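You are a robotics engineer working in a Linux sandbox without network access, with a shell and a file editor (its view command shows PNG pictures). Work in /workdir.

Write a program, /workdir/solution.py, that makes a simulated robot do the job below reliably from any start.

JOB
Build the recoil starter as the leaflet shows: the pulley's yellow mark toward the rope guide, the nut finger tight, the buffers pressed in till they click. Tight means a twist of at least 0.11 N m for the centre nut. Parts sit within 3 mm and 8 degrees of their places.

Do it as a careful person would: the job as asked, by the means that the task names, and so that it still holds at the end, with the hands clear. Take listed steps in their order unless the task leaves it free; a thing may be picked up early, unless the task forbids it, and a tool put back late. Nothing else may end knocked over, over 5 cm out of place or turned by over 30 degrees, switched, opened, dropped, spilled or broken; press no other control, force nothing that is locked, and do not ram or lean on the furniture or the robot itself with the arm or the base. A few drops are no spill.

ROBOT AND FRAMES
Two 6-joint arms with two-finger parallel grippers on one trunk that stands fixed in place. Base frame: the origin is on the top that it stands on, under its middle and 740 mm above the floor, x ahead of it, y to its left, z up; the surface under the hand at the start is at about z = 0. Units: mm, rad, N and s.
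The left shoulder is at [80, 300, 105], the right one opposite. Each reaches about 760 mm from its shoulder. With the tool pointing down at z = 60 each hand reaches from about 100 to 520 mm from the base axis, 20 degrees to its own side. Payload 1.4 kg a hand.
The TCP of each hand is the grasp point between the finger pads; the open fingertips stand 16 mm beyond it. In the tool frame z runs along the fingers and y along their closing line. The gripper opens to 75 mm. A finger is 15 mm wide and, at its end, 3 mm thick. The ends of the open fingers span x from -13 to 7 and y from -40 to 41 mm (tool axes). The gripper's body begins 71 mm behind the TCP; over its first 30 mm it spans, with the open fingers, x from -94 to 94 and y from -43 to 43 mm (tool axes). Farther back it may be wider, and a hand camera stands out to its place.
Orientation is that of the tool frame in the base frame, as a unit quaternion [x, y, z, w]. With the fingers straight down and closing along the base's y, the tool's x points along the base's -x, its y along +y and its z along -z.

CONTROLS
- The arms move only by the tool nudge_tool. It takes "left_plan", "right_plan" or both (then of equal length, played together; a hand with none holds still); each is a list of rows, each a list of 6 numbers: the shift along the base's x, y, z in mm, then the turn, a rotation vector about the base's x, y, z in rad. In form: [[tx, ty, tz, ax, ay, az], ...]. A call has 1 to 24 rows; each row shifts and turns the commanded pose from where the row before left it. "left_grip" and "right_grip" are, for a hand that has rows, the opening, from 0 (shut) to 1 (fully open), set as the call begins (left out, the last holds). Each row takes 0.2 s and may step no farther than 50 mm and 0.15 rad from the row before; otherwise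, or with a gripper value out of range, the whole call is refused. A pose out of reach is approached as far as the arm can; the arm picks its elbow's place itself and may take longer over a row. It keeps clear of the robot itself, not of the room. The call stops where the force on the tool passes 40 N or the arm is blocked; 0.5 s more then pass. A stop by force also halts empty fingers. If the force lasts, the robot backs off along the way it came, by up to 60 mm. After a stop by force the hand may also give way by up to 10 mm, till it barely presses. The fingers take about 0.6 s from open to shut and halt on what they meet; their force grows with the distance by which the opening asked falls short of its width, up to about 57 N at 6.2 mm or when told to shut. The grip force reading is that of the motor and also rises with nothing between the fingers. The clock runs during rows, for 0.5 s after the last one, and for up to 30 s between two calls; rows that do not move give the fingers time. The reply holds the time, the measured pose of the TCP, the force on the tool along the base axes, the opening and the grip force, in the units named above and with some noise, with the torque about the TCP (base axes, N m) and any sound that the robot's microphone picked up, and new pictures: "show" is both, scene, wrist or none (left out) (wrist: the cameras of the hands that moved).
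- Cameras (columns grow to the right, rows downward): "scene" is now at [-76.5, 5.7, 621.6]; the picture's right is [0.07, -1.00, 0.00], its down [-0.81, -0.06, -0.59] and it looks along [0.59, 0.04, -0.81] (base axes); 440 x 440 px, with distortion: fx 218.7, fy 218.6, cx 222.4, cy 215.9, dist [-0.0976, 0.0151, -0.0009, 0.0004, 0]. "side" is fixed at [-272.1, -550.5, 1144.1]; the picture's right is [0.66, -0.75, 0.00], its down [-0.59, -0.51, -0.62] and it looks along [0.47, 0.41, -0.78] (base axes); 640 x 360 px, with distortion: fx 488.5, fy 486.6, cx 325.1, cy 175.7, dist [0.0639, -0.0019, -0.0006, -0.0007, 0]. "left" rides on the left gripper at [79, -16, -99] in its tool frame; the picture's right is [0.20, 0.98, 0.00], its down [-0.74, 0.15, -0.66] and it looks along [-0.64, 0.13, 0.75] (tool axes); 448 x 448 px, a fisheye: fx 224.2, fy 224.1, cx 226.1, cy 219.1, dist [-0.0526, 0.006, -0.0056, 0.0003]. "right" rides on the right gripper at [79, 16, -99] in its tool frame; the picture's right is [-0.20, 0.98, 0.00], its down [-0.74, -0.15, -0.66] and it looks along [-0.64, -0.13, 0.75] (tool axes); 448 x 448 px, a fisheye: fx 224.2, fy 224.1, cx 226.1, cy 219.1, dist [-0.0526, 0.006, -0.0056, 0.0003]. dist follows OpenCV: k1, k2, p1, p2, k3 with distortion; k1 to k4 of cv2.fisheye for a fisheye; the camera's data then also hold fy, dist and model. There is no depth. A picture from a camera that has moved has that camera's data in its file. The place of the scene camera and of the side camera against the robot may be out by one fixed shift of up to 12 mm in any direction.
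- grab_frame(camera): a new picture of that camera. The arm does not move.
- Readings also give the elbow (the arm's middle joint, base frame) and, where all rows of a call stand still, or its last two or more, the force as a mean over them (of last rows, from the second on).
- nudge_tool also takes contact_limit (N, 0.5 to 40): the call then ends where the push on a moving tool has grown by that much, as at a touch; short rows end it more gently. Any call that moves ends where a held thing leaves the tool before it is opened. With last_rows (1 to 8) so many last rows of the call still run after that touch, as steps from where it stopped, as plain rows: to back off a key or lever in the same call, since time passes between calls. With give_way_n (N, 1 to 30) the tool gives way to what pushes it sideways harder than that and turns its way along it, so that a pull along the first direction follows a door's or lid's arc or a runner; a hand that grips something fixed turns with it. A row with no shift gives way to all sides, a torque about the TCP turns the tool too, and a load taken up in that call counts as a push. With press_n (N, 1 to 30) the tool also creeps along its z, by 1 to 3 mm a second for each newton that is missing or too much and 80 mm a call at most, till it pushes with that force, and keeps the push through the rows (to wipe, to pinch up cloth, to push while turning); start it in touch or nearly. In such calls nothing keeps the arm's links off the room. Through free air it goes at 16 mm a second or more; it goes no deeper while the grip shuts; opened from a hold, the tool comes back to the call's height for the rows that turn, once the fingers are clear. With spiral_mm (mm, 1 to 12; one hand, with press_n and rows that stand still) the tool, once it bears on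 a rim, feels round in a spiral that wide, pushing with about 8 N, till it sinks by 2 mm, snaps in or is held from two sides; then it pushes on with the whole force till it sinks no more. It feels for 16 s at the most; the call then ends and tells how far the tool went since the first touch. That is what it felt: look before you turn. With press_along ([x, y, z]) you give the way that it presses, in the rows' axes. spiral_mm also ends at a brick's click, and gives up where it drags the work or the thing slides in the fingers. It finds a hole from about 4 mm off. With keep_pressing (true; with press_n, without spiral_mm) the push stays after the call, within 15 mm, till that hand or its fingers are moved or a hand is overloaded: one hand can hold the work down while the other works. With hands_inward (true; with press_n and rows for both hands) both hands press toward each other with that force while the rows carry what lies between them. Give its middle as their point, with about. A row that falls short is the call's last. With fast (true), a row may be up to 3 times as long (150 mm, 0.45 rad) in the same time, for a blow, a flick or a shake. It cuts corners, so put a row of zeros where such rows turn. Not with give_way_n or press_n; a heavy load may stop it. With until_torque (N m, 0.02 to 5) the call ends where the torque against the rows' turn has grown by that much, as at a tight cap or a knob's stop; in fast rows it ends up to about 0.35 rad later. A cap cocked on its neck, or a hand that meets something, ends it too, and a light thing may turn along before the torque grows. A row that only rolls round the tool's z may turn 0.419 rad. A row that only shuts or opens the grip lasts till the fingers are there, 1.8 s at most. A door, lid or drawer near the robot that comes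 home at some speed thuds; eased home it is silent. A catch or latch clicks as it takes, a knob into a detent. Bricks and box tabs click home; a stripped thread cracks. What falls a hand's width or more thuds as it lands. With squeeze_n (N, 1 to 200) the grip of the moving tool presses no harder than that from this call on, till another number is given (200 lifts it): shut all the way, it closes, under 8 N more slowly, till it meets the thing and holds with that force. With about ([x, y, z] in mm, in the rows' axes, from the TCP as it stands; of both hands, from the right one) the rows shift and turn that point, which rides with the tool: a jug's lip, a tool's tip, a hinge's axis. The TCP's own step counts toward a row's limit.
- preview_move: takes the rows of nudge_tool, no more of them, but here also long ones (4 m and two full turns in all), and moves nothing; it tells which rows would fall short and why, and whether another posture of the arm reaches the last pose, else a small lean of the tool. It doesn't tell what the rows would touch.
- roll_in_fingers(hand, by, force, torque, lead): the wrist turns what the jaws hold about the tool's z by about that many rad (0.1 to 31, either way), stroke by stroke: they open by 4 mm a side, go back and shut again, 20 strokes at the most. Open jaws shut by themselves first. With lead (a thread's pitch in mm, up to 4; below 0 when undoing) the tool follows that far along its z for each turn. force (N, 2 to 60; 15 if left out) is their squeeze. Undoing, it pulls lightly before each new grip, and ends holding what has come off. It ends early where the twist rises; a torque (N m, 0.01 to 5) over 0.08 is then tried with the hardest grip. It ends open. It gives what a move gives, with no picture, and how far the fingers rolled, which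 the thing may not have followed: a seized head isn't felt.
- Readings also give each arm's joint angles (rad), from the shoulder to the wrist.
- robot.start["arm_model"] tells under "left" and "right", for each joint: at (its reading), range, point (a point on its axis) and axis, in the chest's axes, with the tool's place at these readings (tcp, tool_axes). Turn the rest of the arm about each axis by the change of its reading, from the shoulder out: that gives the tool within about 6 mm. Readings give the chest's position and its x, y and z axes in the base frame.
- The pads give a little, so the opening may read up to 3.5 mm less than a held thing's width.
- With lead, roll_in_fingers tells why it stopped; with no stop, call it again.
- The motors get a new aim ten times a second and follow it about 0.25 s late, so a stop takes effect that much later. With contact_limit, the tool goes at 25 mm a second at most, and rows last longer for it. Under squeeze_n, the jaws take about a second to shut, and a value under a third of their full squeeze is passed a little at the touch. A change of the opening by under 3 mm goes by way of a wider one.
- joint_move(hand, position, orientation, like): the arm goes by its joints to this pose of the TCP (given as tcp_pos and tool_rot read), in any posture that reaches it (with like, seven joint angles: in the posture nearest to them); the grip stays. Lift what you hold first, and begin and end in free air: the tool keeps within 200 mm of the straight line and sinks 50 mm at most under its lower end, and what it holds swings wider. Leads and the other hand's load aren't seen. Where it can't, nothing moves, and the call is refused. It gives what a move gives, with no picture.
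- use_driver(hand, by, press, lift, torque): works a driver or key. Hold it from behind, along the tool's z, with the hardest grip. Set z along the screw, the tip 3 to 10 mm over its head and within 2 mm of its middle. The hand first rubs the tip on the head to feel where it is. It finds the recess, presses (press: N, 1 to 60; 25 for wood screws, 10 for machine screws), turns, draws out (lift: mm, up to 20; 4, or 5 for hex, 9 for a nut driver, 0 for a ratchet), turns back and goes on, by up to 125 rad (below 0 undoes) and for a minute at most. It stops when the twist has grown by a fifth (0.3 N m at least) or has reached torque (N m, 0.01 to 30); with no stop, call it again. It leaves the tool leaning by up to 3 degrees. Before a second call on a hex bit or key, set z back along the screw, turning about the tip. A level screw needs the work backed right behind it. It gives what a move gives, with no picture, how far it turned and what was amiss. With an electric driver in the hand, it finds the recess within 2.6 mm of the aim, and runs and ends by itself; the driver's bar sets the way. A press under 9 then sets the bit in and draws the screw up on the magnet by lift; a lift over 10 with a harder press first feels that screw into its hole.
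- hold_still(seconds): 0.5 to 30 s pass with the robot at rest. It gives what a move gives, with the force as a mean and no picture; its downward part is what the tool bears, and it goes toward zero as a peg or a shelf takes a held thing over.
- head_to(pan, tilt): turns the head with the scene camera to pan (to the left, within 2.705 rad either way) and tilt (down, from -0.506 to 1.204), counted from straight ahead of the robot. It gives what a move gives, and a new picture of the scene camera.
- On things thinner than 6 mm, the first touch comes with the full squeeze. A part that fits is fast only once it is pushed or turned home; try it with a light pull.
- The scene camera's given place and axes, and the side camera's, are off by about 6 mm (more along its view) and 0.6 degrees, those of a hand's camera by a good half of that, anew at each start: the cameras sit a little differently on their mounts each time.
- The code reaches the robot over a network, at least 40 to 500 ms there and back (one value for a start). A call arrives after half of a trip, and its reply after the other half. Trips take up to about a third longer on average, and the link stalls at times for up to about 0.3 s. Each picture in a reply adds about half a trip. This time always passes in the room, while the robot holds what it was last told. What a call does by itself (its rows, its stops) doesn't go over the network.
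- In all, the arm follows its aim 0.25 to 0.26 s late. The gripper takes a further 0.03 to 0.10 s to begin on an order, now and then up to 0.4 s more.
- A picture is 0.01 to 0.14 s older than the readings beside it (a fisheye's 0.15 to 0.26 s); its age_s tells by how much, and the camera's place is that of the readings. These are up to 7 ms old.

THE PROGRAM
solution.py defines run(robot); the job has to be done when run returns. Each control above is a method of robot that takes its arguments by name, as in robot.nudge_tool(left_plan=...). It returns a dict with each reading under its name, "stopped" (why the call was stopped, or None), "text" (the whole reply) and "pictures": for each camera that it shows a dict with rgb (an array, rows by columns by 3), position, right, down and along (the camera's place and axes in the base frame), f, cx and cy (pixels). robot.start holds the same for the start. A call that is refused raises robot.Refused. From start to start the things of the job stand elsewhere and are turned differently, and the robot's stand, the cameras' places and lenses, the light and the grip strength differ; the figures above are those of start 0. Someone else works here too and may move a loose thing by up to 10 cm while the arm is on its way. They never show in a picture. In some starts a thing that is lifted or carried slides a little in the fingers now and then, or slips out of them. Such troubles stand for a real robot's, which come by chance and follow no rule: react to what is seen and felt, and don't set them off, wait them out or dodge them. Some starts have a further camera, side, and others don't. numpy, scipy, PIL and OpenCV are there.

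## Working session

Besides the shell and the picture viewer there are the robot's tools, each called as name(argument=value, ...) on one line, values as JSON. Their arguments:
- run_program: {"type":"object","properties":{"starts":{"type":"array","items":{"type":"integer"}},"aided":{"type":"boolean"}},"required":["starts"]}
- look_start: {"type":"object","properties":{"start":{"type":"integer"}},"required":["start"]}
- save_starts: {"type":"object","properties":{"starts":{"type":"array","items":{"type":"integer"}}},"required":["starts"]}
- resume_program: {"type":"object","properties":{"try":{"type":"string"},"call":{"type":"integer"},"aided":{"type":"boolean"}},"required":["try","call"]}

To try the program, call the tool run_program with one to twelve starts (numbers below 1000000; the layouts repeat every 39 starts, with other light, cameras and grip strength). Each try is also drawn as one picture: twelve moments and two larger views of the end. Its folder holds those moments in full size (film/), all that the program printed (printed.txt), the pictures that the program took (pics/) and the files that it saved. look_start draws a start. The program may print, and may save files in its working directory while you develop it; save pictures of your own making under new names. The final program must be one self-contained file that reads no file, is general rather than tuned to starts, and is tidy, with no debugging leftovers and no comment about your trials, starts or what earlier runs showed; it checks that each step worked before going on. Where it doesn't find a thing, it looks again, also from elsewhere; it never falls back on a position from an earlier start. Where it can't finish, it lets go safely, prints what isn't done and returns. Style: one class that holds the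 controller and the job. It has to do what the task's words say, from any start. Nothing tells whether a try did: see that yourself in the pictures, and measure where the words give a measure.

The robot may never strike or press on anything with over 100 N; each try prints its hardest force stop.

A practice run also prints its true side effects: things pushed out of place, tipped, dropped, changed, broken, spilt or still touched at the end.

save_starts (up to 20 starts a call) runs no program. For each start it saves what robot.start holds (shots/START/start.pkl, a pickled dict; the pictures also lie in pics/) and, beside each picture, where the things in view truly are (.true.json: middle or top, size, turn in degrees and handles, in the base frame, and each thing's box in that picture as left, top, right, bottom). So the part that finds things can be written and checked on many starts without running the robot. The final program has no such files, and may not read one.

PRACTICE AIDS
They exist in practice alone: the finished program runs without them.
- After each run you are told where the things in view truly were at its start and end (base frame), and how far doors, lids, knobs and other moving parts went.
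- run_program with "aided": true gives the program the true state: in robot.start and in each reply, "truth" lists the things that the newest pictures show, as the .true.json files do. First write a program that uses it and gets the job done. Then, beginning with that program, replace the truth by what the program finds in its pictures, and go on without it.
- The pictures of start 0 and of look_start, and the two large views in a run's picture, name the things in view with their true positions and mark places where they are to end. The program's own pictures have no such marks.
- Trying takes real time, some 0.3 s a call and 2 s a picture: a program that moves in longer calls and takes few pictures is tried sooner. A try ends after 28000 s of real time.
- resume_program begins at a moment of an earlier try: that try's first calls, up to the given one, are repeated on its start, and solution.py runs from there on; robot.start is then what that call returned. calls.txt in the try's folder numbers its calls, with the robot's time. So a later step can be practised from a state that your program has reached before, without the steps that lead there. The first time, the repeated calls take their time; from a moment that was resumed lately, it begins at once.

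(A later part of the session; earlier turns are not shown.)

```bash
cd /workdir && sed -n 271,517p src/m_control.py
```

```text
                and extent(t.pose, thing.pose, 0) < 36 and not (self.held and t is self.held.part)]

    def move_with_pawls(self, thing, pose):
        for pawl in self.pawls_on(thing):
            pawl.pose = pose @ inverse(thing.pose) @ pawl.pose
        thing.pose = pose

    def follow_pulley(self, view, load):
        """The pulley turns freely on its shaft: notes how it stands now, with the pawls that are on it."""
        pulley = self.fitted("pulley")[0]
        pawls = self.pawls_on(pulley)
        others = load + self.others(pulley, *pawls) + [(BODY["pawl"], t.pose) for t in pawls]
        expected = view.drift @ pulley.pose
        marked = by_its_mark("pulley", expected, [view], others)
        if abs(step_between(expected, marked)[5]) > 8 * DEG:
            expected = marked
        found = max((fit(BODY["pulley"], expected @ turn(angle * DEG * Z), [view], spread(0.7, 0.7, 0.15, 0.1, 0.1, 4),
                         others=others, anchor=expected) for angle in (0, -7, 7)), key=lambda f: f.score)
        if found.score > POOR_FIT:
            self.move_with_pawls(pulley, levelled(inverse(view.drift) @ found.pose, pulley.pose[2, 3]))
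        DEBUG('  pulley', found.score, step_between(self.housing, pulley.pose) / UNITS, 'sd', np.linalg.inv(found.information + spread(.5, .5, .3, .1, .1, 40))[5, 5] ** .5 / DEG, TRUE(self, 'pulley'))

    def note_housing(self, view, found):
        DEBUG('  housing', view.hand, *([found.score, found.count, step_between(self.housing, found.pose) / UNITS] if found else []))
        if not found or found.score < 0.27 or found.count < 80:
            return False
        self.sightings[view.hand].append(sighting(view, found))
        self.adjust_arm(view.hand)
        self.place_view(view)
        return True

    def adjust_arm(self, hand):
        """Fits the arm's errors, and with the first arm the housing's place too, to its sightings of the housing."""
        sightings = self.sightings[hand]
        del sightings[14:-10]
        weights = [np.linalg.cholesky(np.linalg.inv(2 * doubt + np.linalg.inv(ARM_SCATTER))).T for _, _, doubt in sightings]

        def unpacked(x):
            slide = x[-3:] * [200, 200, 1] * (not self.hands)
            return USUAL_ERROR + x[:-3] * ERROR_SIZE, stepped(self.housing, np.insert(slide, 2, np.zeros(3)))

        def misfit(x):
            error, housing = unpacked(x)
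            return np.concatenate([x] + [weight @ step_between(self.camera(hand, q, error) @ seen, housing)
                                         for weight, (q, seen, _) in zip(weights, sightings)])

        first = np.r_[(self.error[hand] - USUAL_ERROR) / ERROR_SIZE, 0, 0, 0]
        self.error[hand], self.housing = unpacked(robust_solution(misfit, first))

    def find_mount(self, hand, views):
        """Finds how the camera sits on the hand, from where its pictures show the open fingers."""
        view = SimpleNamespace(**vars(views[0]))
        view.rgb = np.uint8(np.percentile([v.rgb for v in views], 85, axis=0))
        view.pose, view.blockers = MOUNT[hand], []
        found = max((fit(OPEN_JAWS, shift(*depth * MOUNT[hand][:3, 2]), [view], spread(5, 5, 5, 0.1, 0.1, 0.1),
                         (20, 14, 10, 6, 4, 3, 2, 1.5)) for depth in (-12, -6, 0, 6, 12)), key=lambda f: f.score)
        DEBUG('mount', hand, found.score, step_between(np.eye(4), found.pose) / UNITS)
        self.mount[hand] = inverse(found.pose) @ MOUNT[hand]

    def find_housing(self):
        """Finds the housing with the head's camera, then with the nearer hand's."""
        picture = self.robot.start["pictures"]["scene"]
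        for pan in (0.0, 0.7, -0.7, None):
            for point in red_patches(make_view(picture)):
                hand = "left" if point[1] > 0 else "right"
                self.travel(hand, self.viewpoint(hand, point, 150, 0.3))
                view = self.snapshot(hand)
                found = housing_in(view, point)
                if found and found.score > 0.27:
                    self.housing = levelled(found.pose, 0)
                    self.note_housing(view, found)
                    return hand
            if pan is not None:
                picture = self.robot.head_to(pan=pan, tilt=0.95)["pictures"]["scene"]
        raise Trouble("the housing is nowhere to be seen")

    def calibrate(self, hand):
        """Finds an arm's errors from pictures of the housing, taken with the wrist at many angles."""
        views, middle = [], carry(self.housing, FLOOR * Z)
        for distance, *angles in ((150, 15, 0, 0), (135, 15, 0, 80), (125, 10, 0, -90), (125, 35, 0, 0),
                                  (125, 12, 22, -20), (125, 12, -22, 20), (105, 0, 0, 100)):
            if self.try_travel(hand, self.viewpoint(hand, middle, distance, *np.array(angles) * DEG)):
                views.append(self.snapshot(hand))
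                self.note_housing(views[-1], housing_near(views[-1], self.housing))
        if len(self.sightings[hand]) < 3:
            raise Trouble("the housing cannot be made out")
        self.find_mount(hand, views)
        self.adjust_arm(hand)
        for _ in range(3):
            views = [self.place_view(view) for view in views]
            if not self.hands:
                self.housing = max((self.housing @ quarter for quarter in QUARTERS),
                                   key=lambda pose: sum(notch_evidence(view, pose) for view in views))
            fits = [housing_near(view, self.housing) for view in views]
            self.sightings[hand] = [sighting(view, found) for view, found in zip(views, fits) if found.score > 0.27]
            self.adjust_arm(hand)
        DEBUG('calibrated', hand, np.array([f.score for f in fits]), np.array([extent(f.pose, self.housing) for f in fits]), (self.error[hand] - USUAL_ERROR)[:13] / ERROR_UNIT[:13])
        self.hands.append(hand)
        return views

    def survey(self, hand, earlier, count, height):
        """Pictures of the arm's side of the bench, from where they add most to the earlier ones."""
        points = carry(self.housing, grid(*WORK_AREA * 0.88, 22.0, 5.0).reshape(-1, 3))
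        near, far = (apart(points, arm_base(h)) for h in (hand, OTHER[hand]))
        points = points[(55 < near) & (near < np.minimum(far + 40 + 300 * (OTHER[hand] not in self.hands), 700))]

        def sharpness(view):
            ray = view.pose[:3, 3] - points
            scale = view.focal[0] * np.sqrt(ray[:, 2] / np.linalg.norm(ray, axis=1) ** 3)
            return 0.85 * ramp(scale, 0.3, 0.8) * visible(view, points, [(HOUSING, self.housing)])

        options, chosen, views = [], [], []
        for bearing, reach, roll in itertools.product(np.arange(-1.5, 1.6, 0.25), (140, 220, 310, 400), (-1.9, 0, 1.9)):
            pose = within_reach(hand, [bearing, reach, height, 0.15, 0, roll], 0.08, self.error[hand])
            if clearances(self.room(hand), hand_balls(FULL_GAP), pose).min() > 30:
                view = make_view(self.robot.start["pictures"][hand])
                view.hand, view.q, view.gap = hand, self.joints(hand, pose), FULL_GAP
                options.append(((roll, bearing * roll), pose, sharpness(self.place_view(view))))
        need = np.prod([np.ones(len(points))] + [1 - sharpness(view) for view in earlier], axis=0)
        for _ in range(min(count, len(options))):
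            chosen.append(options.pop(np.argmax([need @ option[2] for option in options])))
            need = need * (1 - chosen[-1][2])
        for _, pose, _ in sorted(chosen, key=lambda option: option[0]):
            if self.try_travel(hand, pose):
                views.append(self.look(hand))
        return views

    def find_leaflet(self, views):
        """Narrows down where the leaflet may stand."""
        foot = carry(self.housing @ LEAFLET, np.c_[np.linspace(-270, 270, 9), np.full(9, 30), np.zeros(9)])
        views = sorted(views, key=lambda view: -visible(view, foot).sum())[:6]
        found = max((fit(SHEET, self.housing @ pose, views, spread(30, 30, 2, 1, 1, 4), (20, 15, 10, 7, 5, 3, 2))
                     for pose in self.leaflet), key=lambda f: f.score)
        DEBUG('leaflet', found.score, step_between(LEAFLET, inverse(self.housing) @ found.pose) / UNITS)
        if found.score > GOOD_FIT:
            self.leaflet = [inverse(self.housing) @ found.pose]

    def find_clutter(self, views):
        """Notes tall things that are not of the kit: places well above the bench where no picture shows its wood."""
        points = carry(self.housing, grid(*WORK_AREA * 1.2, 6.0, 42.0))
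        seen, wood = np.zeros((2, *points.shape[:2]))
        for view in views:
            ray = view.pose[:3, 3] - points
            shown = visible(view, points.reshape(-1, 3)).reshape(seen.shape) & (np.linalg.norm(ray, axis=-1) < 3 * ray[..., 2])
            seen += shown
            wood += shown * (likeness(colours_at(view, points)[0], "black") < 0.3)
        known = distances(self.room(None), points.reshape(-1, 3)).min(0).reshape(seen.shape) < 22
        for patch in patches(ndimage.binary_opening((seen > 1) & (wood < 0.2 * seen), iterations=2)):
            middle, sides, angle = cv2.minAreaRect(np.float32(points[patch][:, :2]))
            DEBUG('clutter', np.array(middle), np.array(sides), known[patch].mean())
            if max(sides) < 140 and known[patch].mean() < 0.2:
                self.clutter.append(([box(*np.array(sides) / 2 + 5, 0, 66)], shift(*middle) @ turn(angle * DEG * Z)))

    def floors(self, kind=None):
        """The flat things on which a thing of that kind may lie."""
        return [(BULK["housing"][:2], self.housing)] + [
            (FLOORS[t.kind], t.pose) for t in self.things
            if t.kind in FLOORS and kind not in FLAT_THINGS and t.pose is not None and (t.fitted or t.kind in FLAT_THINGS)]

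    def screens(self, boards=True):
        """The large things that can hide a part, as (body, pose)."""
        found = [(COLUMN, shift(*foot[:2])) for foot in (np.zeros(3), *map(arm_base, HANDS))]
        found += [(BODY[t.kind], t.pose) for t in self.loose("parts board") + self.loose("shim board") if boards]
        return found + self.others() + [(SHEET, self.housing @ self.leaflet[len(self.leaflet) // 2])]

    def suspect(self, kind, point):
        """Whether what looks like such a part at that point has twice failed to let itself be gripped."""
        return sum(other == kind and apart(spot, point) < 12 for other, spot in self.suspects) > 1

    def credible(self, kind, point, wanted):
        """Whether a loose thing of that kind may be at the point. One that isn't wanted now can't have gone far."""
        def nearest(things):
            return min((apart(middle_of(kind, t.pose), point) for t in things), default=np.inf)

        if (nearest(self.fitted(kind)) < 12 or self.suspect(kind, point) or min(apart(arm_base(h), point) for h in HANDS) < 60
                or distances(room_of([(BULK["surroundings"], self.housing)]), point[None]).min() < 0):
            return False
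        if self.in_housing(shift(*point)):
            return kind == wanted and kind in self.handled
        return kind == wanted or len(self.loose(kind) + self.fitted(kind)) < KIND[kind].count or nearest(self.loose(kind)) < 130

    def recheck(self, thing, views, screens, wanted):
        """What new pictures make of a known thing. If they miss it, it is in doubt; only a wanted one is given up."""
        find = SimpleNamespace(kind=thing.kind, pose=thing.pose, score=thing.score, merit=0.0, fresh=False)
        chosen = best_views(views, thing.kind, top_of(thing.kind, thing.pose), screens)
        if chosen:
            again = refit(thing.kind, thing.pose, chosen, screens, thing.kind == wanted)
            if again.score > (0.9 * GOOD_FIT if thing.kind == wanted else POOR_FIT):
                find.pose, find.score, find.merit, find.fresh = again.pose, again.score, again.merit, True
            else:
                find.score = POOR_FIT * (thing.kind != wanted)
        return [find] if find.score and not self.suspect(find.kind, middle_of(find.kind, find.pose)) else []

    def seek(self, kind, places, views, screens, wanted):
        """The things of a kind that the pictures show at likely places. Uncertain ones are kept as hints."""
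        finds = []
        for spot, yaw, answer in [place for place in places if self.credible(kind, place[0] + Z, wanted)][:KIND[kind].count + 4]:
            chosen = best_views(views, kind, spot + 6 * Z, screens)
            found = chosen and match(kind, spot, yaw, chosen, screens, self.floors(kind), kind == wanted)
            DEBUG('   cand', kind, spot, found and found.score)
            if not found or found.score < GOOD_FIT:
                self.hints.append(SimpleNamespace(kind=kind, spot=spot, score=answer + (found.score if found else 0.1)))
            elif self.credible(kind, middle_of(kind, found.pose), wanted):
                finds.append(SimpleNamespace(kind=kind, pose=found.pose, score=found.score, merit=found.merit, fresh=True))
        return finds

    def take_stock(self, views, wanted=None, near=None):
        """Checks the loose things against new pictures, and seeks in them the wanted kind and what is missing."""
        points = carry(self.housing, grid(*WORK_AREA, CELL))
        behind = carry(inverse(self.screens()[-1][1]), points)
        free = (abs(behind[..., 0]) > 225) | (behind[..., 2] > 4)
        for kinds in (FLAT_THINGS, [kind for kind in KIND if kind not in FLAT_THINGS]):
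            loose = [t for t in self.things if t.kind in kinds and not t.fitted]
            screens = self.screens(kinds is not FLAT_THINGS)
            if kinds is not FLAT_THINGS:
                points[..., 2] = ground(points, self.floors())
            finds = [find for t in loose if t.pose is not None for find in self.recheck(t, views, screens, wanted)]
            sought = [kind for kind in kinds if kind == wanted
                      or sum(f.kind == kind and f.score > GOOD_FIT for f in finds) < sum(t.kind == kind for t in loose)]
            rgb = mosaic(views, points + 7 * Z, screens) if sought else None
            for kind in sought:
                places = [(points[cell], yaw + heading(self.housing[:, 0]), answer)
                          for cell, yaw, answer in likely_places(kind, rgb, free)]
                if kind == wanted and near is not None and BODY[kind].radius < 20 and not self.in_housing(shift(*near)):
                    places = [(np.r_[near[:2], ground(near, self.floors())], 0.0, 0.0)] + [
                        place for place in places if apart(place[0], near) > 2.5]
                finds += self.seek(kind, places, views, screens, wanted)
            self.assign(loose, finds)
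        for thing in (t for t in self.loose("cassette") if t.fresh):
            chosen = best_views(views, thing.kind, top_of(thing.kind, thing.pose), screens)
            thing.pose = by_its_mark(thing.kind, thing.pose, chosen, screens)

    def assign(self, things, finds):
        """Gives each thing the best find of its kind that is left, first one that is where it was laid. The rest are hints."""
        def rank(find):
            return find.score + 0.4 * (find.kind in self.laid and apart(middle_of(find.kind, find.pose), self.laid[find.kind]) < 12)

        finds = [a for a in finds if not any(a.kind == b.kind and a.merit < b.merit and overlap(a, b) for b in finds)]
        for thing in things:
            thing.pose = None
        for find in sorted(finds, key=rank, reverse=True):
            thing = next((t for t in things if t.kind == find.kind and t.pose is None), None)
            if thing and not any(t.pose is not None and overlap(find, t) for t in things):
                vars(thing).update(vars(find))
            else:
                self.hints.append(SimpleNamespace(kind=find.kind, spot=middle_of(find.kind, find.pose), score=1 + find.score))
```

```bash
cd /workdir && sed -n 1,230p src/n_handling.py
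```

```text
    def nearer_hand(self, point):
        return min(self.hands, key=lambda hand: abs(apart(point, arm_base(hand)) - 250) - 40 * (hand == self.working))

    def views_of(self, point, distance, rolls=(-0.9, 0.9), hand=None):
        """Close pictures of a point from two sides."""
        hand, views = hand or self.nearer_hand(point), []
        for roll in sorted(rolls, key=lambda roll: abs(roll - posture_of(hand, self.tool(hand))[5])):
            for more, pitch in itertools.product((0, 30, 70), (0.1, 0.4, -0.3, -0.6)):
                pose = self.viewpoint(hand, point, distance + more, pitch, 0, roll)
                if clearances(self.room(hand), hand_balls(FULL_GAP), pose).min() > 14 and self.try_travel(hand, pose):
                    views.append(self.look(hand))
                    break
        return [self.place_view(view) for view in views]

    def loose(self, kind):
        return [t for t in self.things if t.kind == kind and t.pose is not None and not t.fitted]

    def fitted(self, kind):
        return [t for t in self.things if t.kind == kind and t.fitted]

    def on_shaft(self, pose):
        return apart(pose[:, 3], self.housing[:, 3]) < 5

    def in_housing(self, pose):
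        return abs(carry(inverse(self.housing), pose[:3, 3])[:2]).max() < 70

    def lift(self, thing):
        return max(HOVER, STUD_TOP + 12 - carry(thing.pose, BODY[thing.kind].corners)[:, 2].min()) if self.on_shaft(thing.pose) else HOVER

    def locate(self, kind):
        """A loose part of that kind, just now seen from close by; the one last handled, if it can be found."""
        near, self.clue, searches = self.clue, None, 0
        for attempt in range(12):
            known = sorted(self.loose(kind), key=lambda t: (not self.in_housing(t.pose), -t.score))
            if near is None and known:
                near = middle_of(kind, known[0].pose)
            if near is None:
                if searches == 2:
                    self.suspects.clear()
                if searches < 4:
                    self.search(kind, searches)
                searches += 1
                continue
            near = np.r_[near[:2], min(near[2], ground(near, self.floors()) + 20)]
            self.take_stock(self.views_of(near, 45 + 0.5 * BODY[kind].radius + 10 * (attempt % 3)), kind, near)
            for thing in sorted(self.loose(kind), key=lambda t: np.linalg.norm(middle_of(kind, t.pose) - near)):
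                if thing.fresh and apart(middle_of(kind, thing.pose), near) < 45:
                    DEBUG('located', kind, thing.score, middle_of(kind, thing.pose), 'tilt', tilt_of(thing.pose) / DEG, TRUE(self, kind))
                    return thing
            if len(self.loose(kind)) + len(self.fitted(kind)) < KIND[kind].count:
                self.take_stock(self.views_of(near, 140, (-1.7, 0, 1.7)), kind)
            near = None
        raise Trouble(f"no {kind} is to be found")

    def follow_hints(self, kind):
        """Looks closely at the likeliest places where distant pictures have hinted at such a part."""
        explained = [middle_of(t.kind, t.pose) for t in self.things if t.pose is not None and t.score > 1.5 * GOOD_FIT]
        for _ in range(3):
            self.hints = [hint for hint in self.hints if hint.kind != kind or all(apart(hint.spot, spot) > 18 for spot in explained)]
            hints = [hint for hint in self.hints if hint.kind == kind]
            if hints and not self.loose(kind):
                explained.append(max(hints, key=lambda hint: hint.score).spot)
                DEBUG('hint', kind, explained[-1], len(hints))
                self.take_stock(self.views_of(explained[-1] + 5 * Z, 70), kind)
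        self.hints = [hint for hint in self.hints if hint.kind != kind]

    def search(self, kind, attempt):
        """Looks over the whole bench again for a part; at the second attempt, also under the baffle."""
        self.follow_hints(kind)
        if attempt == 1 and kind != "baffle" and self.loose("baffle") and not self.loose(kind):
            self.clue = spot = middle_of("baffle", self.loose("baffle")[0].pose)
            with contextlib.suppress(NoWay):
                self.transfer(self.locate("baffle"), [])
            self.take_stock(self.views_of(spot, 90), kind)
        for hand in sorted(self.hands, key=lambda hand: hand != self.working):
            if not self.loose(kind):
                views = self.views_of(carry(self.housing, FLOOR * Z), 130, [attempt % 3 - 1], hand)
                self.take_stock(views + self.survey(hand, views, 7, 120 + 50 * (attempt % 2)), kind)
                self.follow_hints(kind)

    # ------------------------------------------------------------ planning

    def free_spots(self, thing):
        """Clear spots on the bench: near the thing, between the arms, and handy for each arm."""
        points = carry(self.housing, grid((-340, -250), (340, 130), 15.0, 8.0).reshape(-1, 3))
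        clear = distances(self.room(None, [thing]), points)[1:].min(0) - BODY[thing.kind].radius
        left, right = (apart(points, arm_base(hand)) for hand in HANDS)
        between, spots = np.maximum(left, right), []
        cramped = np.where(clear > 8, 3 * np.maximum(75 - clear, 0), np.inf)
        for way in (np.linalg.norm(points - thing.pose[:3, 3], axis=1), between, between, abs(left - 280), abs(right - 280)):
            best = np.argmin(way + cramped)
            if np.isfinite(cramped[best]):
                spots.append(points[best] * [1, 1, 0])
                cramped[np.linalg.norm(points - points[best], axis=1) < 50] = np.inf
        return spots

    def base(self, kind):
        return self.fitted("pulley")[0].pose if kind == "pawl" else self.housing

    def seats(self, thing):
        """The poses in which such a part is fitted, as far as no other one is there."""
        seats = [self.base(thing.kind) @ seat for seat in SEATS[thing.kind]]
        others = [t for t in self.fitted(thing.kind) + self.loose(thing.kind) if t is not thing]
        return [seat for seat in seats if all(extent(seat, t.pose, 0) > 8 for t in others)]

    def ledges(self, thing):
        """Where a pawl can lie to be taken by its ends: across a corner of the housing's plate, its tip in the air."""
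        lying = PAWL_ON_BELLY @ shift(-3.5, -6, -3.3) if thing.pose[2, 0] < -0.5 else PAWL_ON_BACK @ shift(5, -4, -3.3)
        poses = [shift(*(PLATE - 5.5) * corner, PLATE_TOP) @ turn(angle * DEG * Z) @ lying
                 for corner in CORNERS for angle in range(5, 360, 10) if thing.kind == "pawl"]
        return [self.housing @ pose for pose in poses if (abs(carry(pose, (-7, 17.3, 4))[:2]) - PLATE).max() > 3]

    def distrust(self, hand, tools):
        """What tool poses cost for being like those that have failed."""
        return sum(weight * resemblance(tools, pose, width) for side, pose, weight, width in self.failures if side == hand)

    def plan(self, thing, seats, slack=0.0):
        """The first of the transfers that bring a thing to one of the seats or, with none, to another spot."""
        kind, room, turns = thing.kind, self.room(None, [thing]), symmetries(thing.kind)
        hands = self.hands
        holds = list(itertools.product(hands, GRASPS[kind]))
        in_part = np.array([turns @ grasp.pose for grasp in GRASPS[kind]])
        places, tools, costs, gaps, passed = [], ([], []), ([], []), {}, {}

        def add(pose, role):
            places.append((pose, role))
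            lift, margin = (self.lift(thing), 0.02) if len(places) == 1 else (max(HOVER, (KIND[kind].entry + 12) * (role == "seat")), 0.05)
            for k, poses in enumerate((pose @ in_part, leaving(kind, role, pose, pose @ in_part))):
                tools[k].append(np.vstack([poses] * len(hands)))
                cost = np.vstack([strain(hand, poses, lift, self.error[hand], margin) + self.distrust(hand, poses) for hand in hands])
                cost += [[grasp.cost * (4 if role == "seat" else 1) if k else TRANSFER] for _, grasp in holds]
                cost += [[12 * (kind == "pawl" and grasp.width < 6 and not k and pose[2, 2] > -0.7)] for _, grasp in holds]
                steep = tools[k][-1][..., 2, 2] < (-0.45 if kind == "pawl" or role == "seat" else -0.7)
                costs[k].append(np.where(steep & (k == 1 or role != "seat"), cost, np.inf))

        def passes(k, place, hold, way):
            step, tool = (k, place, hold, way), tools[k][place][hold, way]
            if step not in passed:
                passed[step] = self.passable(holds[hold][0], gaps[step], tool)
            if not passed[step]:
                costs[k][place] += resemblance(tools[k][place], tool, 25 * DEG)
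                costs[k][place][hold, way] = np.inf
            return passed[step]

        def search(goals):
            least = [np.array([cost.min(1) for cost in side]) for side in costs]
            while len(passed) < 30:
                total, chain = cheapest_chain(*least, goals)
                steps = [(k, place, hold, costs[k][place][hold].argmin())
                         for source, hold, target in chain for k, place in enumerate((source, target))]
                unchecked = [step for step in steps if step not in gaps]
                if not unchecked and (total > 100 or all(passes(*step) for step in steps[:2])):
                    return total, steps
                for k, place, hold, way in unchecked:
                    cost, gaps[k, place, hold, way] = crowding(room, tools[k][place][hold, way], holds[hold][1].width,
                                                               k, slack * (place == 0))
                    costs[k][place][hold, way] += cost
                for k, place, _, _ in steps:
                    least[k][place] = costs[k][place].min(1)
            return np.inf, []

        thing.pose = settled(kind, thing.pose, self.floors(kind))
        add(thing.pose, "bench")
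        for role, poses in (("seat", seats), ("ledge", seats and self.ledges(thing))):
            for pose in poses:
                add(pose, role)
        goals = range(1, len(seats) + 1)
        total, steps = search(goals) if seats else (np.inf, [])
        if total > (len(steps) + 1) * TRANSFER * 0.8:
            for spot, rest in itertools.product(self.free_spots(thing), KIND[kind].stands):
                for yaw in headings(kind, rest, 30 * DEG):
                    add(resting(kind, rest, yaw, spot), "bench")
            total, steps = search(goals or [k for k, (pose, _) in enumerate(places) if extent(pose, thing.pose, 0) > 40 + BODY[kind].radius])
        DEBUG('plan', kind, round(total, 1), [(holds[h][0][0], int(p), places[p][1][0], int(h) % len(in_part), (posture_of(holds[h][0], tools[k][p][h, w])[3:] / DEG).round().astype(int).tolist(), gaps[k, p, h, w]) for k, p, h, w in steps])
        if total > 100:
            raise NoWay(f"there is no way to take the {kind}")
        (_, _, hold, way), (_, place, _, other_way) = steps[:2]
        hand, grasp = holds[hold]
        spin = turns[other_way] @ inverse(turns[way])
        return SimpleNamespace(hand=hand, grasp=turns[way] @ grasp.pose, width=grasp.width,
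                               gaps=[gaps[step] for step in steps[:2]],
                               target=tools[1][place][hold, other_way] @ inverse(turns[way] @ grasp.pose),
                               rest=places[place][0] @ spin, role=places[place][1], base=self.base(kind))

    def plan_push(self, thing, gain):
        """The hand, its pose and the shift with which to push a thing to where it has so much more room."""
        room, middle, options = self.room(None, [thing]), middle_of(thing.kind, thing.pose), []
        for angle in np.arange(0, 360, 22.5) * DEG:
            ahead = carry(turn(angle * Z), X)
            spots, tools = middle + ahead * np.arange(0, 61, 10)[:, None], shoves(thing.kind, thing.pose, ahead)
            clear, headroom = (distances(room, spots + up * Z)[1:].min(0) for up in (0, 100))
            reach = np.array([apart(spots, arm_base(hand)) for hand in self.hands])
            ease = np.minimum(clear, 40) + 0.6 * np.minimum(headroom, 110) - np.maximum(abs(reach - 320) - 130, 0).min(0)
            for hand, k in itertools.product(self.hands, (3, 6)):
                if ease[k] > ease[0] + gain and clear[:k + 1].min() > min(clear[0], BODY[thing.kind].radius) - 1.5:
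                    slide = shift(*ahead * (10 * k + 5))
                    costs = (sum(strain(hand, poses, HOVER, self.error[hand]) for poses in (tools, slide @ tools))
                             + self.distrust(hand, tools) + 2 * tools[:, 2, 2] - ease[k] / 25)
                    options += [(cost, hand, tool, slide) for cost, tool in zip(costs, tools) if cost < 50]
        roomy = (option[1:] for option in sorted(options, key=lambda option: option[0])
                 if all(crowding(room, pose, PUSH_GAP - 5, False)[0] < 3 for pose in (option[2], option[3] @ option[2])))
        for hand, tool, slide in itertools.islice(roomy, 120):
            if self.passable(hand, PUSH_GAP, tool, slide @ tool):
                return hand, tool, slide
        raise NoWay(f"there is no way to push the {thing.kind}")

    # ------------------------------------------------------------ handling

    def others(self, *without):
        """What can hide a part in a close picture."""
        return [(body, self.housing) for body in (HOUSING, SHAFT, RING)] + [
            (BODY[t.kind], t.pose) for t in self.things if t.fitted and not any(t is other for other in without)]

    def grip(self, thing, way):
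        """Takes hold of a thing. Gives the pose in which a last look has shown it."""
        hand, body = way.hand, BODY[thing.kind]
        self.travel(hand, shift(z=HOVER) @ thing.pose @ way.grasp, way.gaps[0])
        view = self.look(hand)
        from_above = unit(view.pose[:3, 3] - thing.pose[:3, 3])[2] > 0.4
        doubt = spread(2, 2, 0.3, 0.3, 0.3, 2) if from_above else spread(1, 1, 0.8, 0.3, 0.3, 1)
        seen = max((fit(body, shift(x, y) @ thing.pose, [view], doubt, (5, 4, 3, 2, 1.5), self.others(thing), thing.pose)
                    for x, y in [(0, 0), *2 * np.array(CORNERS)]), key=lambda f: f.score)
        DEBUG('hover', seen.score, seen.count, step_between(thing.pose, seen.pose) / UNITS)
        if seen.score < min(0.45 * thing.score, GOOD_FIT):
            if thing.score < 1.2 * GOOD_FIT:
                thing.pose = None
            raise Trouble(f"the {thing.kind} is no longer in its place")
        self.handled.add(thing.kind)
        self.descend(hand, seen.pose @ way.grasp, (15, 8), np.clip((way.gaps[0] - way.width) / 7, 0.7, 2))
        self.descend(hand, seen.pose @ way.grasp, (0,), 2.5)
```

```bash
cd /workdir && sed -n 231,441p src/n_handling.py; cat src/p_job.py
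```

```text
        in_tool = inverse(self.tool(hand)) @ seen.pose
        self.set_gap(hand, 0, squeeze_n=SQUEEZE)
        DEBUG('gripped', self.gap(hand), self.reply[hand + '_grip_force'], step_between(inverse(way.grasp), in_tool) / UNITS)
        in_tool[1, 3] = inverse(way.grasp)[1, 3]
        if not max(way.width - 4.5, 1) < self.gap(hand) < way.width + 2:
            self.let_go(hand, way.gaps[0])
            raise Trouble(f"the fingers have missed the {thing.kind}")
        self.held = SimpleNamespace(part=thing, hand=hand, pose=in_tool, gap=self.gap(hand), width=way.width)
        self.suspects.clear()
        return seen.pose

    def swing(self, hand, pose, grasp, angle, **options):
        """Takes the tool round the axis of a part that stands in that pose."""
        angles = np.linspace(0, angle, int(abs(angle) / 0.14) + 2)[1:]
        return self.send(hand, [self.to_read(hand, pose @ turn(a * Z) @ grasp) for a in angles], **options)

    def twist(self, thing, seat):
        """Turns a part, without lifting it, till it stands as the seat does."""
        way = self.plan(thing, [seat])
        if way.role != "seat":
            raise NoWay(f"there is no way to turn the {thing.kind}")
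        pose = self.grip(thing, way)
        angle = step_between(thing.pose, seat)[5]
        self.swing(way.hand, pose, way.grasp, angle)
        self.move_with_pawls(thing, thing.pose @ turn(angle * Z))
        self.let_go(way.hand, way.gaps[1])
        self.look(way.hand)

    def push(self, thing, gain):
        hand, tool, slide = self.plan_push(thing, gain)
        DEBUG('push', thing.kind, hand, slide[:3, 3], posture_of(hand, tool)[3:] / DEG)
        self.handled.add(thing.kind)
        self.failures.append((hand, tool, 1.0, 30 * DEG))
        self.travel(hand, shift(z=HOVER) @ tool, PUSH_GAP)
        self.descend(hand, tool, (14, 0), 2.5)
        self.send(hand, [self.to_read(hand, shift(*share * slide[:3, 3]) @ tool) for share in (0.35, 0.7, 1, 0.9)], stride=5)
        thing.pose = slide @ thing.pose
        self.clue = middle_of(thing.kind, thing.pose)
        self.rise(hand, HOVER)

    def rise(self, hand, height):
        self.move(hand, within_reach(hand, posture_of(hand, shift(z=height) @ self.tool(hand)), 0.01, self.error[hand]), stride=10)

    def let_go(self, hand, gap):
        if self.held and self.held.gap:
            self.laid[self.held.part.kind] = middle_of(self.held.part.kind, self.tool(hand) @ self.held.pose)
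        self.held = None
        self.set_gap(hand, gap)
        self.rise(hand, HOVER)

    def check_hold(self):
        """Looks how the part lies in the fingers."""
        held = self.held
        view = self.look(held.hand)
        in_tool = SimpleNamespace(**vars(view))
        back = inverse(view.tool)
        in_tool.pose, in_tool.blockers = back @ view.pose, [(body, back @ pose) for body, pose in view.blockers]
        seen = fit_in_hand(held.part.kind, held.pose, in_tool, [(body, back @ pose) for body, pose in self.others(held.part)])
        DEBUG('in hand', seen.score, seen.count, step_between(held.pose, seen.pose) / UNITS, 'gap', self.gap(held.hand))
        held.pose = seen.pose
        return view

    def set_down(self, way):
        """Lays the held part on the bench or, with more care, on a ledge."""
        hand, thing = way.hand, self.held.part
        goal = way.target @ inverse(self.held.pose)
        self.travel(hand, shift(z=HOVER) @ goal)
        if way.role == "ledge":
            goal = self.check_hold().drift @ way.target @ inverse(self.held.pose)
            self.descend(hand, goal, (12, 4), 0.8)
        else:
            self.descend(hand, goal, (6,), 4)
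        self.move(hand, shift(z=self.lower(hand, goal, 0)) @ goal)
        self.let_go(hand, way.gaps[1])
        thing.pose, self.clue = way.rest, middle_of(thing.kind, way.rest)

    def put_away(self):
        """After a step that has failed: lays a held part down where it came from or on a free spot, and lifts the hand."""
        held = self.held
        if not held or self.gap(held.hand) < 1:
            if held:
                held.part.pose = None
            if self.working:
                self.let_go(self.working, max(self.gap(self.working), 24))
            return
        hand, thing = held.hand, held.part
        poses = [thing.pose] * (not self.in_housing(thing.pose))
        poses += [resting(thing.kind, thing.pose - shift(*thing.pose[:3, 3]) + np.eye(4), yaw, spot)
                  for spot in self.free_spots(thing) for yaw in np.arange(0, 360, 30) * DEG]
        if self.in_housing(self.tool(hand)):
            self.rise(hand, max(TRAVEL_HEIGHT - self.tool(hand)[2, 3], 0))
        for pose in poses:
            tool = pose @ inverse(held.pose)
            cost, gap = crowding(self.room(None, [thing]), shift(z=2) @ tool, held.width, True)
            if np.isfinite(cost + strain(hand, tool, HOVER, self.error[hand], 0.01)):
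                self.set_down(SimpleNamespace(hand=hand, role="bench", target=pose, rest=pose, gaps=(gap, gap)))
                return
        raise NoWay(f"there is no place to lay down the {thing.kind}")

    def insert(self, way):
        """Lowers the held part into its seat, trying beside it where it is held up, and lets go of it there."""
        hand, thing = way.hand, self.held.part
        kind, height = thing.kind, KIND[thing.kind].entry
        self.travel(hand, shift(z=height + 16) @ way.target @ inverse(self.held.pose))
        tried, self.clicked = 0, False
        for _ in FEELERS:
            if tried % 2 == 0:
                target = self.check_hold().drift @ self.base(kind) @ inverse(way.base) @ way.target
            goal = shift(*FEELERS[tried]) @ target @ inverse(self.held.pose)
            self.descend(hand, goal, (height + 7, height + 2.5), 0.6)
            reached = self.lower(hand, goal, 0 if kind == "pawl" else -3)
            DEBUG('insert', kind, *FEELERS[tried], reached)
            if kind == "buffer" and reached < 5:
                reached = self.bear_down(hand, goal, (13, 19))
            home = reached < 2.5 or self.clicked
            self.move(hand, shift(z=reached + (1 if home else 12)) @ goal, stride=6)
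            if home:
                thing.pose = self.base(kind) @ inverse(way.base) @ way.rest
                self.clue = middle_of(kind, thing.pose)
                self.let_go(hand, way.gaps[1])
                return
            tried, height = (tried + 1) * (reached > height - 5), reached
        raise Trouble(f"the {kind} does not go into its place")

    def bear_down(self, hand, goal, pushes):
        """Aims the tool ever farther below where it is held up, till there is a click. Gives its height over the goal."""
        height = -self.lag(hand, goal)[2]
        for push in pushes:
            if not self.clicked:
                self.move(hand, shift(z=height - push) @ goal, stride=4)
        DEBUG('pressed', -self.lag(hand, goal)[2], int(self.clicked), self.reply[hand + '_wrist_force'])
        return -self.lag(hand, goal)[2]

    def press(self, buffer, seat):
        """Presses a buffer that stands in its socket home with the fingertips."""
        way = self.plan(buffer, [seat])
        on_top = shift(z=6.5) @ buffer.pose @ way.grasp
        self.travel(way.hand, shift(z=HOVER) @ on_top, PUSH_GAP)
        on_top = self.look(way.hand).drift @ on_top
        for goal in (shift(*beside) @ on_top for beside in FEELERS[::4] if not self.clicked):
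            self.descend(way.hand, goal, (12, 6), 1.2)
            self.lower(way.hand, goal, -5)
            self.move(way.hand, shift(z=self.bear_down(way.hand, goal, (13, 18, 24, 31, 39)) + 15) @ goal, stride=10)
        if not self.clicked:
            self.doubts.append("a buffer was pressed in, but no click was heard")
        self.clicked = True

    def wrench_way(self, nut):
        """The grasp with which the nut can be turned farthest, and the headings of the nut between which that is."""
        room, yaws, options = self.room(None, [nut]), np.arange(0, 720, 5) * DEG, []
        for hand, grasp in itertools.product(self.hands, GRASPS["nut"][:len(SLANTS)]):
            tools = np.array([self.housing @ SEATS["nut"][0] @ turn(yaw * Z) @ grasp.pose for yaw in yaws])
            easy = strain(hand, tools, HOVER, self.error[hand], 0.1) < 0.9
            easy &= self.joints(hand, tools)[:, 3] < PITCH_LIMIT
            easy[easy] = [clearances(room, hand_balls(26), tool).min() > 1 for tool in tools[easy]]
            for (run,) in patches(easy)[:1]:
                options.append((grasp.cost * 5 - min((np.ptp(yaws[run]) - INCH) // FLAT, 3) - 0.3 * (hand == self.working),
                                SimpleNamespace(hand=hand, grasp=grasp.pose, width=grasp.width, gaps=(26, 26), span=yaws[run[[0, -1]]])))
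        DEBUG('wrench', sorted((round(float(c), 2), w.hand, int(np.ptp(w.span) / DEG)) for c, w in options)[:2])
        return min(options, key=lambda option: option[0])[1]

    def twisting(self, hand):
        """The mean torque against a clockwise turn."""
        readings = []
        for _ in range(3):
            self.send(hand, [])
            readings.append(self.reply[hand + "_torque"][2])
        return np.mean(readings)

    def tighten(self, nut):
        """Runs the nut down its thread, stroke by stroke, and inches on from where it binds till it is tight."""
        way = self.wrench_way(nut)
        hand, (end, start) = way.hand, way.span
        flats = heading(nut.pose[:, 0]) - heading(self.housing[:, 0])
        yaw, height = start - (start - flats) % FLAT, min(middle_of("nut", nut.pose)[2] - 6 - NUT_SEAT, THREAD)
        nut.pose = self.housing @ shift(z=NUT_SEAT + max(height, 0)) @ turn(yaw * Z)
        axis = shift(*(self.grip(nut, way) - nut.pose)[:2, 3]) @ self.housing
        self.held, frictions, binding = None, [], False

        def standing(press=0.0):
            return axis @ shift(z=NUT_SEAT + max(height, 0) - press) @ turn(yaw * Z)

        while height > -0.5 * THREAD:
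            if yaw - end < INCH:
                self.move(hand, standing() @ way.grasp, gap=way.gaps[0], rest=2)
                back = (start - yaw) // FLAT * FLAT
                self.swing(hand, standing(), way.grasp, back)
                yaw += back
                self.trim(hand, self.lag(hand, standing() @ way.grasp))
                self.move(hand, standing() @ way.grasp, gap=0, rest=5)
            if self.gap(hand) < 10:
                raise Trouble("the fingers have lost the nut")
            turned, guard = (-INCH, {}) if binding else (end - yaw, {"until_torque": TIGHT})
            stopped = self.swing(hand, standing(3), way.grasp, turned, squeeze_n=200, **guard)
            if stopped:
                now = heading((inverse(axis) @ self.tool(hand) @ inverse(way.grasp))[:, 0])
                turned = wrapped(now - yaw - turned / 2) + turned / 2
            yaw, height = yaw + turned, height + LEAD * min(turned, -0.3) / (2 * np.pi)
            torque = self.twisting(hand) if binding else self.reply[hand + "_torque"][2]
            twist = torque - np.median(frictions or [0.04])
            DEBUG('stroke', stopped, turned / DEG, height, 'gap', self.gap(hand), twist, self.reply[hand + '_wrist_force'], self.lag(hand, standing() @ way.grasp) / UNITS)
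            if binding and twist > TIGHT - 0.02:
                self.move(hand, self.tool(hand))
                self.let_go(hand, way.gaps[1])
                nut.pose, nut.fitted = standing(), height < 1.5
                return
            if not (binding or stopped):
                frictions.append(torque)
            binding = bool(stopped) or twist > 0.3 * TIGHT
        raise Trouble("the nut does not get tight")

    # ------------------------------------------------------------ the job

    def transfer(self, thing, seats, slack=0.0):
        """Takes a thing one stage toward one of the seats or, with none, to another spot."""
        way = self.plan(thing, seats, slack)
        tool = thing.pose @ way.grasp
        try:
            self.grip(thing, way)
            self.rise(way.hand, self.lift(thing))
            tool = way.target @ way.grasp
            if way.role == "seat":
                self.insert(way)
            else:
                self.set_down(way)
        except Trouble:
            self.failures.append((way.hand, tool, 2.5, 30 * DEG))
            raise

    def neighbours(self, thing):
        """The other loose parts, nearest first, each with the distance of its middle from the thing, seen from above."""
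        room, found = room_of([(BULK[thing.kind], thing.pose)]), []
        for other in (t for kind in SEATS for t in self.loose(kind) if t is not thing and not self.in_housing(t.pose)):
            plumb = np.linspace(middle_of(other.kind, other.pose) * [1, 1, 0], top_of(other.kind, other.pose), 12)
            found.append((distances(room, plumb).min() - 60 * (other.kind == "baffle"), other))
        return sorted(found, key=lambda pair: pair[0])

    def set_aside(self, other, thing):
        there, spot = (middle_of(t.kind, t.pose) for t in (other, thing))
        self.take_stock(self.views_of(there, 45 + 0.5 * BODY[other.kind].radius), other.kind, there)
        for found in [t for t in self.loose(other.kind) if t.fresh and np.linalg.norm(middle_of(t.kind, t.pose) - there) < 30][:1]:
            self.transfer(found, [])
        self.clue = spot

    def offer_hole(self, pawl):
        """Turns the pulley till the pawl can be brought to a free hole in it."""
        pulley = self.fitted("pulley")[0]
        self.plan(pawl, [])
        before = pulley.pose
        for pose in (before @ turn(angle * DEG * Z) for angle in (45, -45, 90, -90)):
            self.move_with_pawls(pulley, pose)
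            try:
                self.plan(pawl, self.seats(pawl))
            except NoWay:
                continue
            finally:
                self.move_with_pawls(pulley, before)
            return self.twist(pulley, pose)
        raise NoWay("no hole of the pulley can be reached")

    def advance(self, thing):
        """Moves a part on toward its seat. Where the fingers have no room, moves the part or its neighbours aside."""
        neighbours, seats = self.neighbours(thing), self.seats(thing)
        on_it = [other for distance, other in neighbours if distance < 5 and BODY[other.kind].radius < BODY[thing.kind].radius]
        remedies = [(self.set_aside, other, thing) for other in on_it] + [(self.transfer, thing, seats)]
        remedies += [(self.offer_hole, thing)] * (thing.kind == "pawl") + [(self.push, thing, 8)]
        remedies += [(self.set_aside, other, thing) for distance, other in neighbours if distance < 70]
        remedies += [(self.transfer, thing, seats, 3.0), (self.push, thing, -10)]
        for remedy, *arguments in remedies:
            try:
                return remedy(*arguments)
            except NoWay:
                if self.held or thing.pose is None:
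                    raise
        raise NoWay(f"there is no way to take the {thing.kind}")

    def misfit(self, thing):
        """The free seat nearest to a thing, in the thing's own symmetry, and the step from there to the thing."""
        seat = min((seat @ spin for seat in self.seats(thing) for spin in symmetries(thing.kind)),
                   key=lambda pose: extent(pose, thing.pose, 5))
        return seat, step_between(seat, thing.pose)

    def fit_next(self, kind):
        """Looks at a loose part of that kind. Counts it as fitted if it sits right, and otherwise does what it needs next."""
        DEBUG(CK(self))
        thing = self.locate(kind)
        if BODY[kind].shiny:
            self.suspects.append((kind, middle_of(kind, thing.pose)))
        seat, off = self.misfit(thing)
        DEBUG('   misfit', kind, off / UNITS)
        leaning = np.linalg.norm(off[3:5]) > max(7 * DEG, 2.6 / BODY[kind].radius)
        if leaning or np.linalg.norm(off[:2]) > 2.6 or not -4 - THREAD * (kind == "nut") < off[2] < 2:
            self.advance(thing)
        elif kind == "nut":
            self.tighten(thing)
        elif kind == "buffer" and not self.clicked:
            self.press(thing, seat)
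        elif kind in ("pulley", "pawl") and abs(off[5]) > 3.5 * DEG:
            self.twist(thing, seat)
        elif KIND[kind].order > 4 or abs(off[5]) < 6.5 * DEG:
            thing.pose, thing.fitted, self.clicked = seat @ turn(off[5] * Z), True, False
        else:
            self.advance(thing)

    def true_pulley(self):
        """Turns the pulley back if work on it has turned its mark away from the notch."""
        pulley, seat = self.fitted("pulley")[0], self.housing @ SEATS["pulley"][0]
        limit = (4.5 if self.fitted("baffle") else 3) * DEG
        for _ in range(3):
            if abs(step_between(pulley.pose, seat)[5]) > limit:
                self.views_of(top_of("pulley", seat), 60)
            angle = np.clip(step_between(pulley.pose, seat)[5], -1.8, 1.8)
            if abs(angle) > limit:
                with contextlib.suppress(NoWay):
                    self.twist(pulley, pulley.pose @ turn(angle * Z))

    def fit_all(self, kind):
        troubles = 0
        for _ in range(12 + 10 * KIND[kind].count):
            try:
                if len(self.fitted(kind)) < KIND[kind].count:
                    self.fit_next(kind)
                if len(self.fitted("pawl")) == 2:
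                    self.true_pulley()
                if len(self.fitted(kind)) == KIND[kind].count:
                    return
            except Trouble as trouble:
                DEBUG('TROUBLE', trouble)
                troubles += 1
                if troubles > 6 + 2 * KIND[kind].count:
                    raise trouble
                self.recover()
        raise Trouble(f"the {kind} does not come to sit right")

    def recover(self):
        for _ in range(3):
            with contextlib.suppress(Trouble):
                return self.put_away()
        raise Trouble("the hand cannot be freed")

    def prepare(self):
        """Calibrates the arms on the housing and finds the parts. One arm may do if the other is too far off."""
        for hand in HANDS:
            self.park(hand, 0)
            self.park(hand)
        first = self.find_housing()
        views = self.calibrate(first)
        if np.linalg.norm(self.housing[:3, 3] - arm_base(OTHER[first])) < 640:
            with contextlib.suppress(Trouble):
                views += self.calibrate(OTHER[first])
        for hand in self.hands[::-1]:
            views += self.survey(hand, views, 14 // len(self.hands), 170)
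        views = [self.place_view(view) for view in views]
        DEBUG(SURVEY(self, views))
        self.find_leaflet(views)
        self.take_stock(views)
        self.find_clutter(views)

    def assemble(self):
        for kind in SEATS:
            self.fit_all(kind)
            if kind == "pawl" and not self.fitted("bush"):
                for pawl in self.fitted(kind):
                    pawl.fitted = False
                self.fit_all(kind)

    def run(self):
        try:
            self.prepare()
            self.assemble()
        except (Trouble, self.robot.Refused) as trouble:
            missing = [kind for kind in SEATS if len(self.fitted(kind)) < KIND[kind].count]
            print(f"Not finished: {trouble}. Still to be fitted: {', '.join(missing)}.")
            with contextlib.suppress(Trouble):
                self.recover()
        for doubt in self.doubts:
            print(f"In doubt: {doubt}.")
        if self.working:
            with contextlib.suppress(Trouble):
                self.park(self.working)
```

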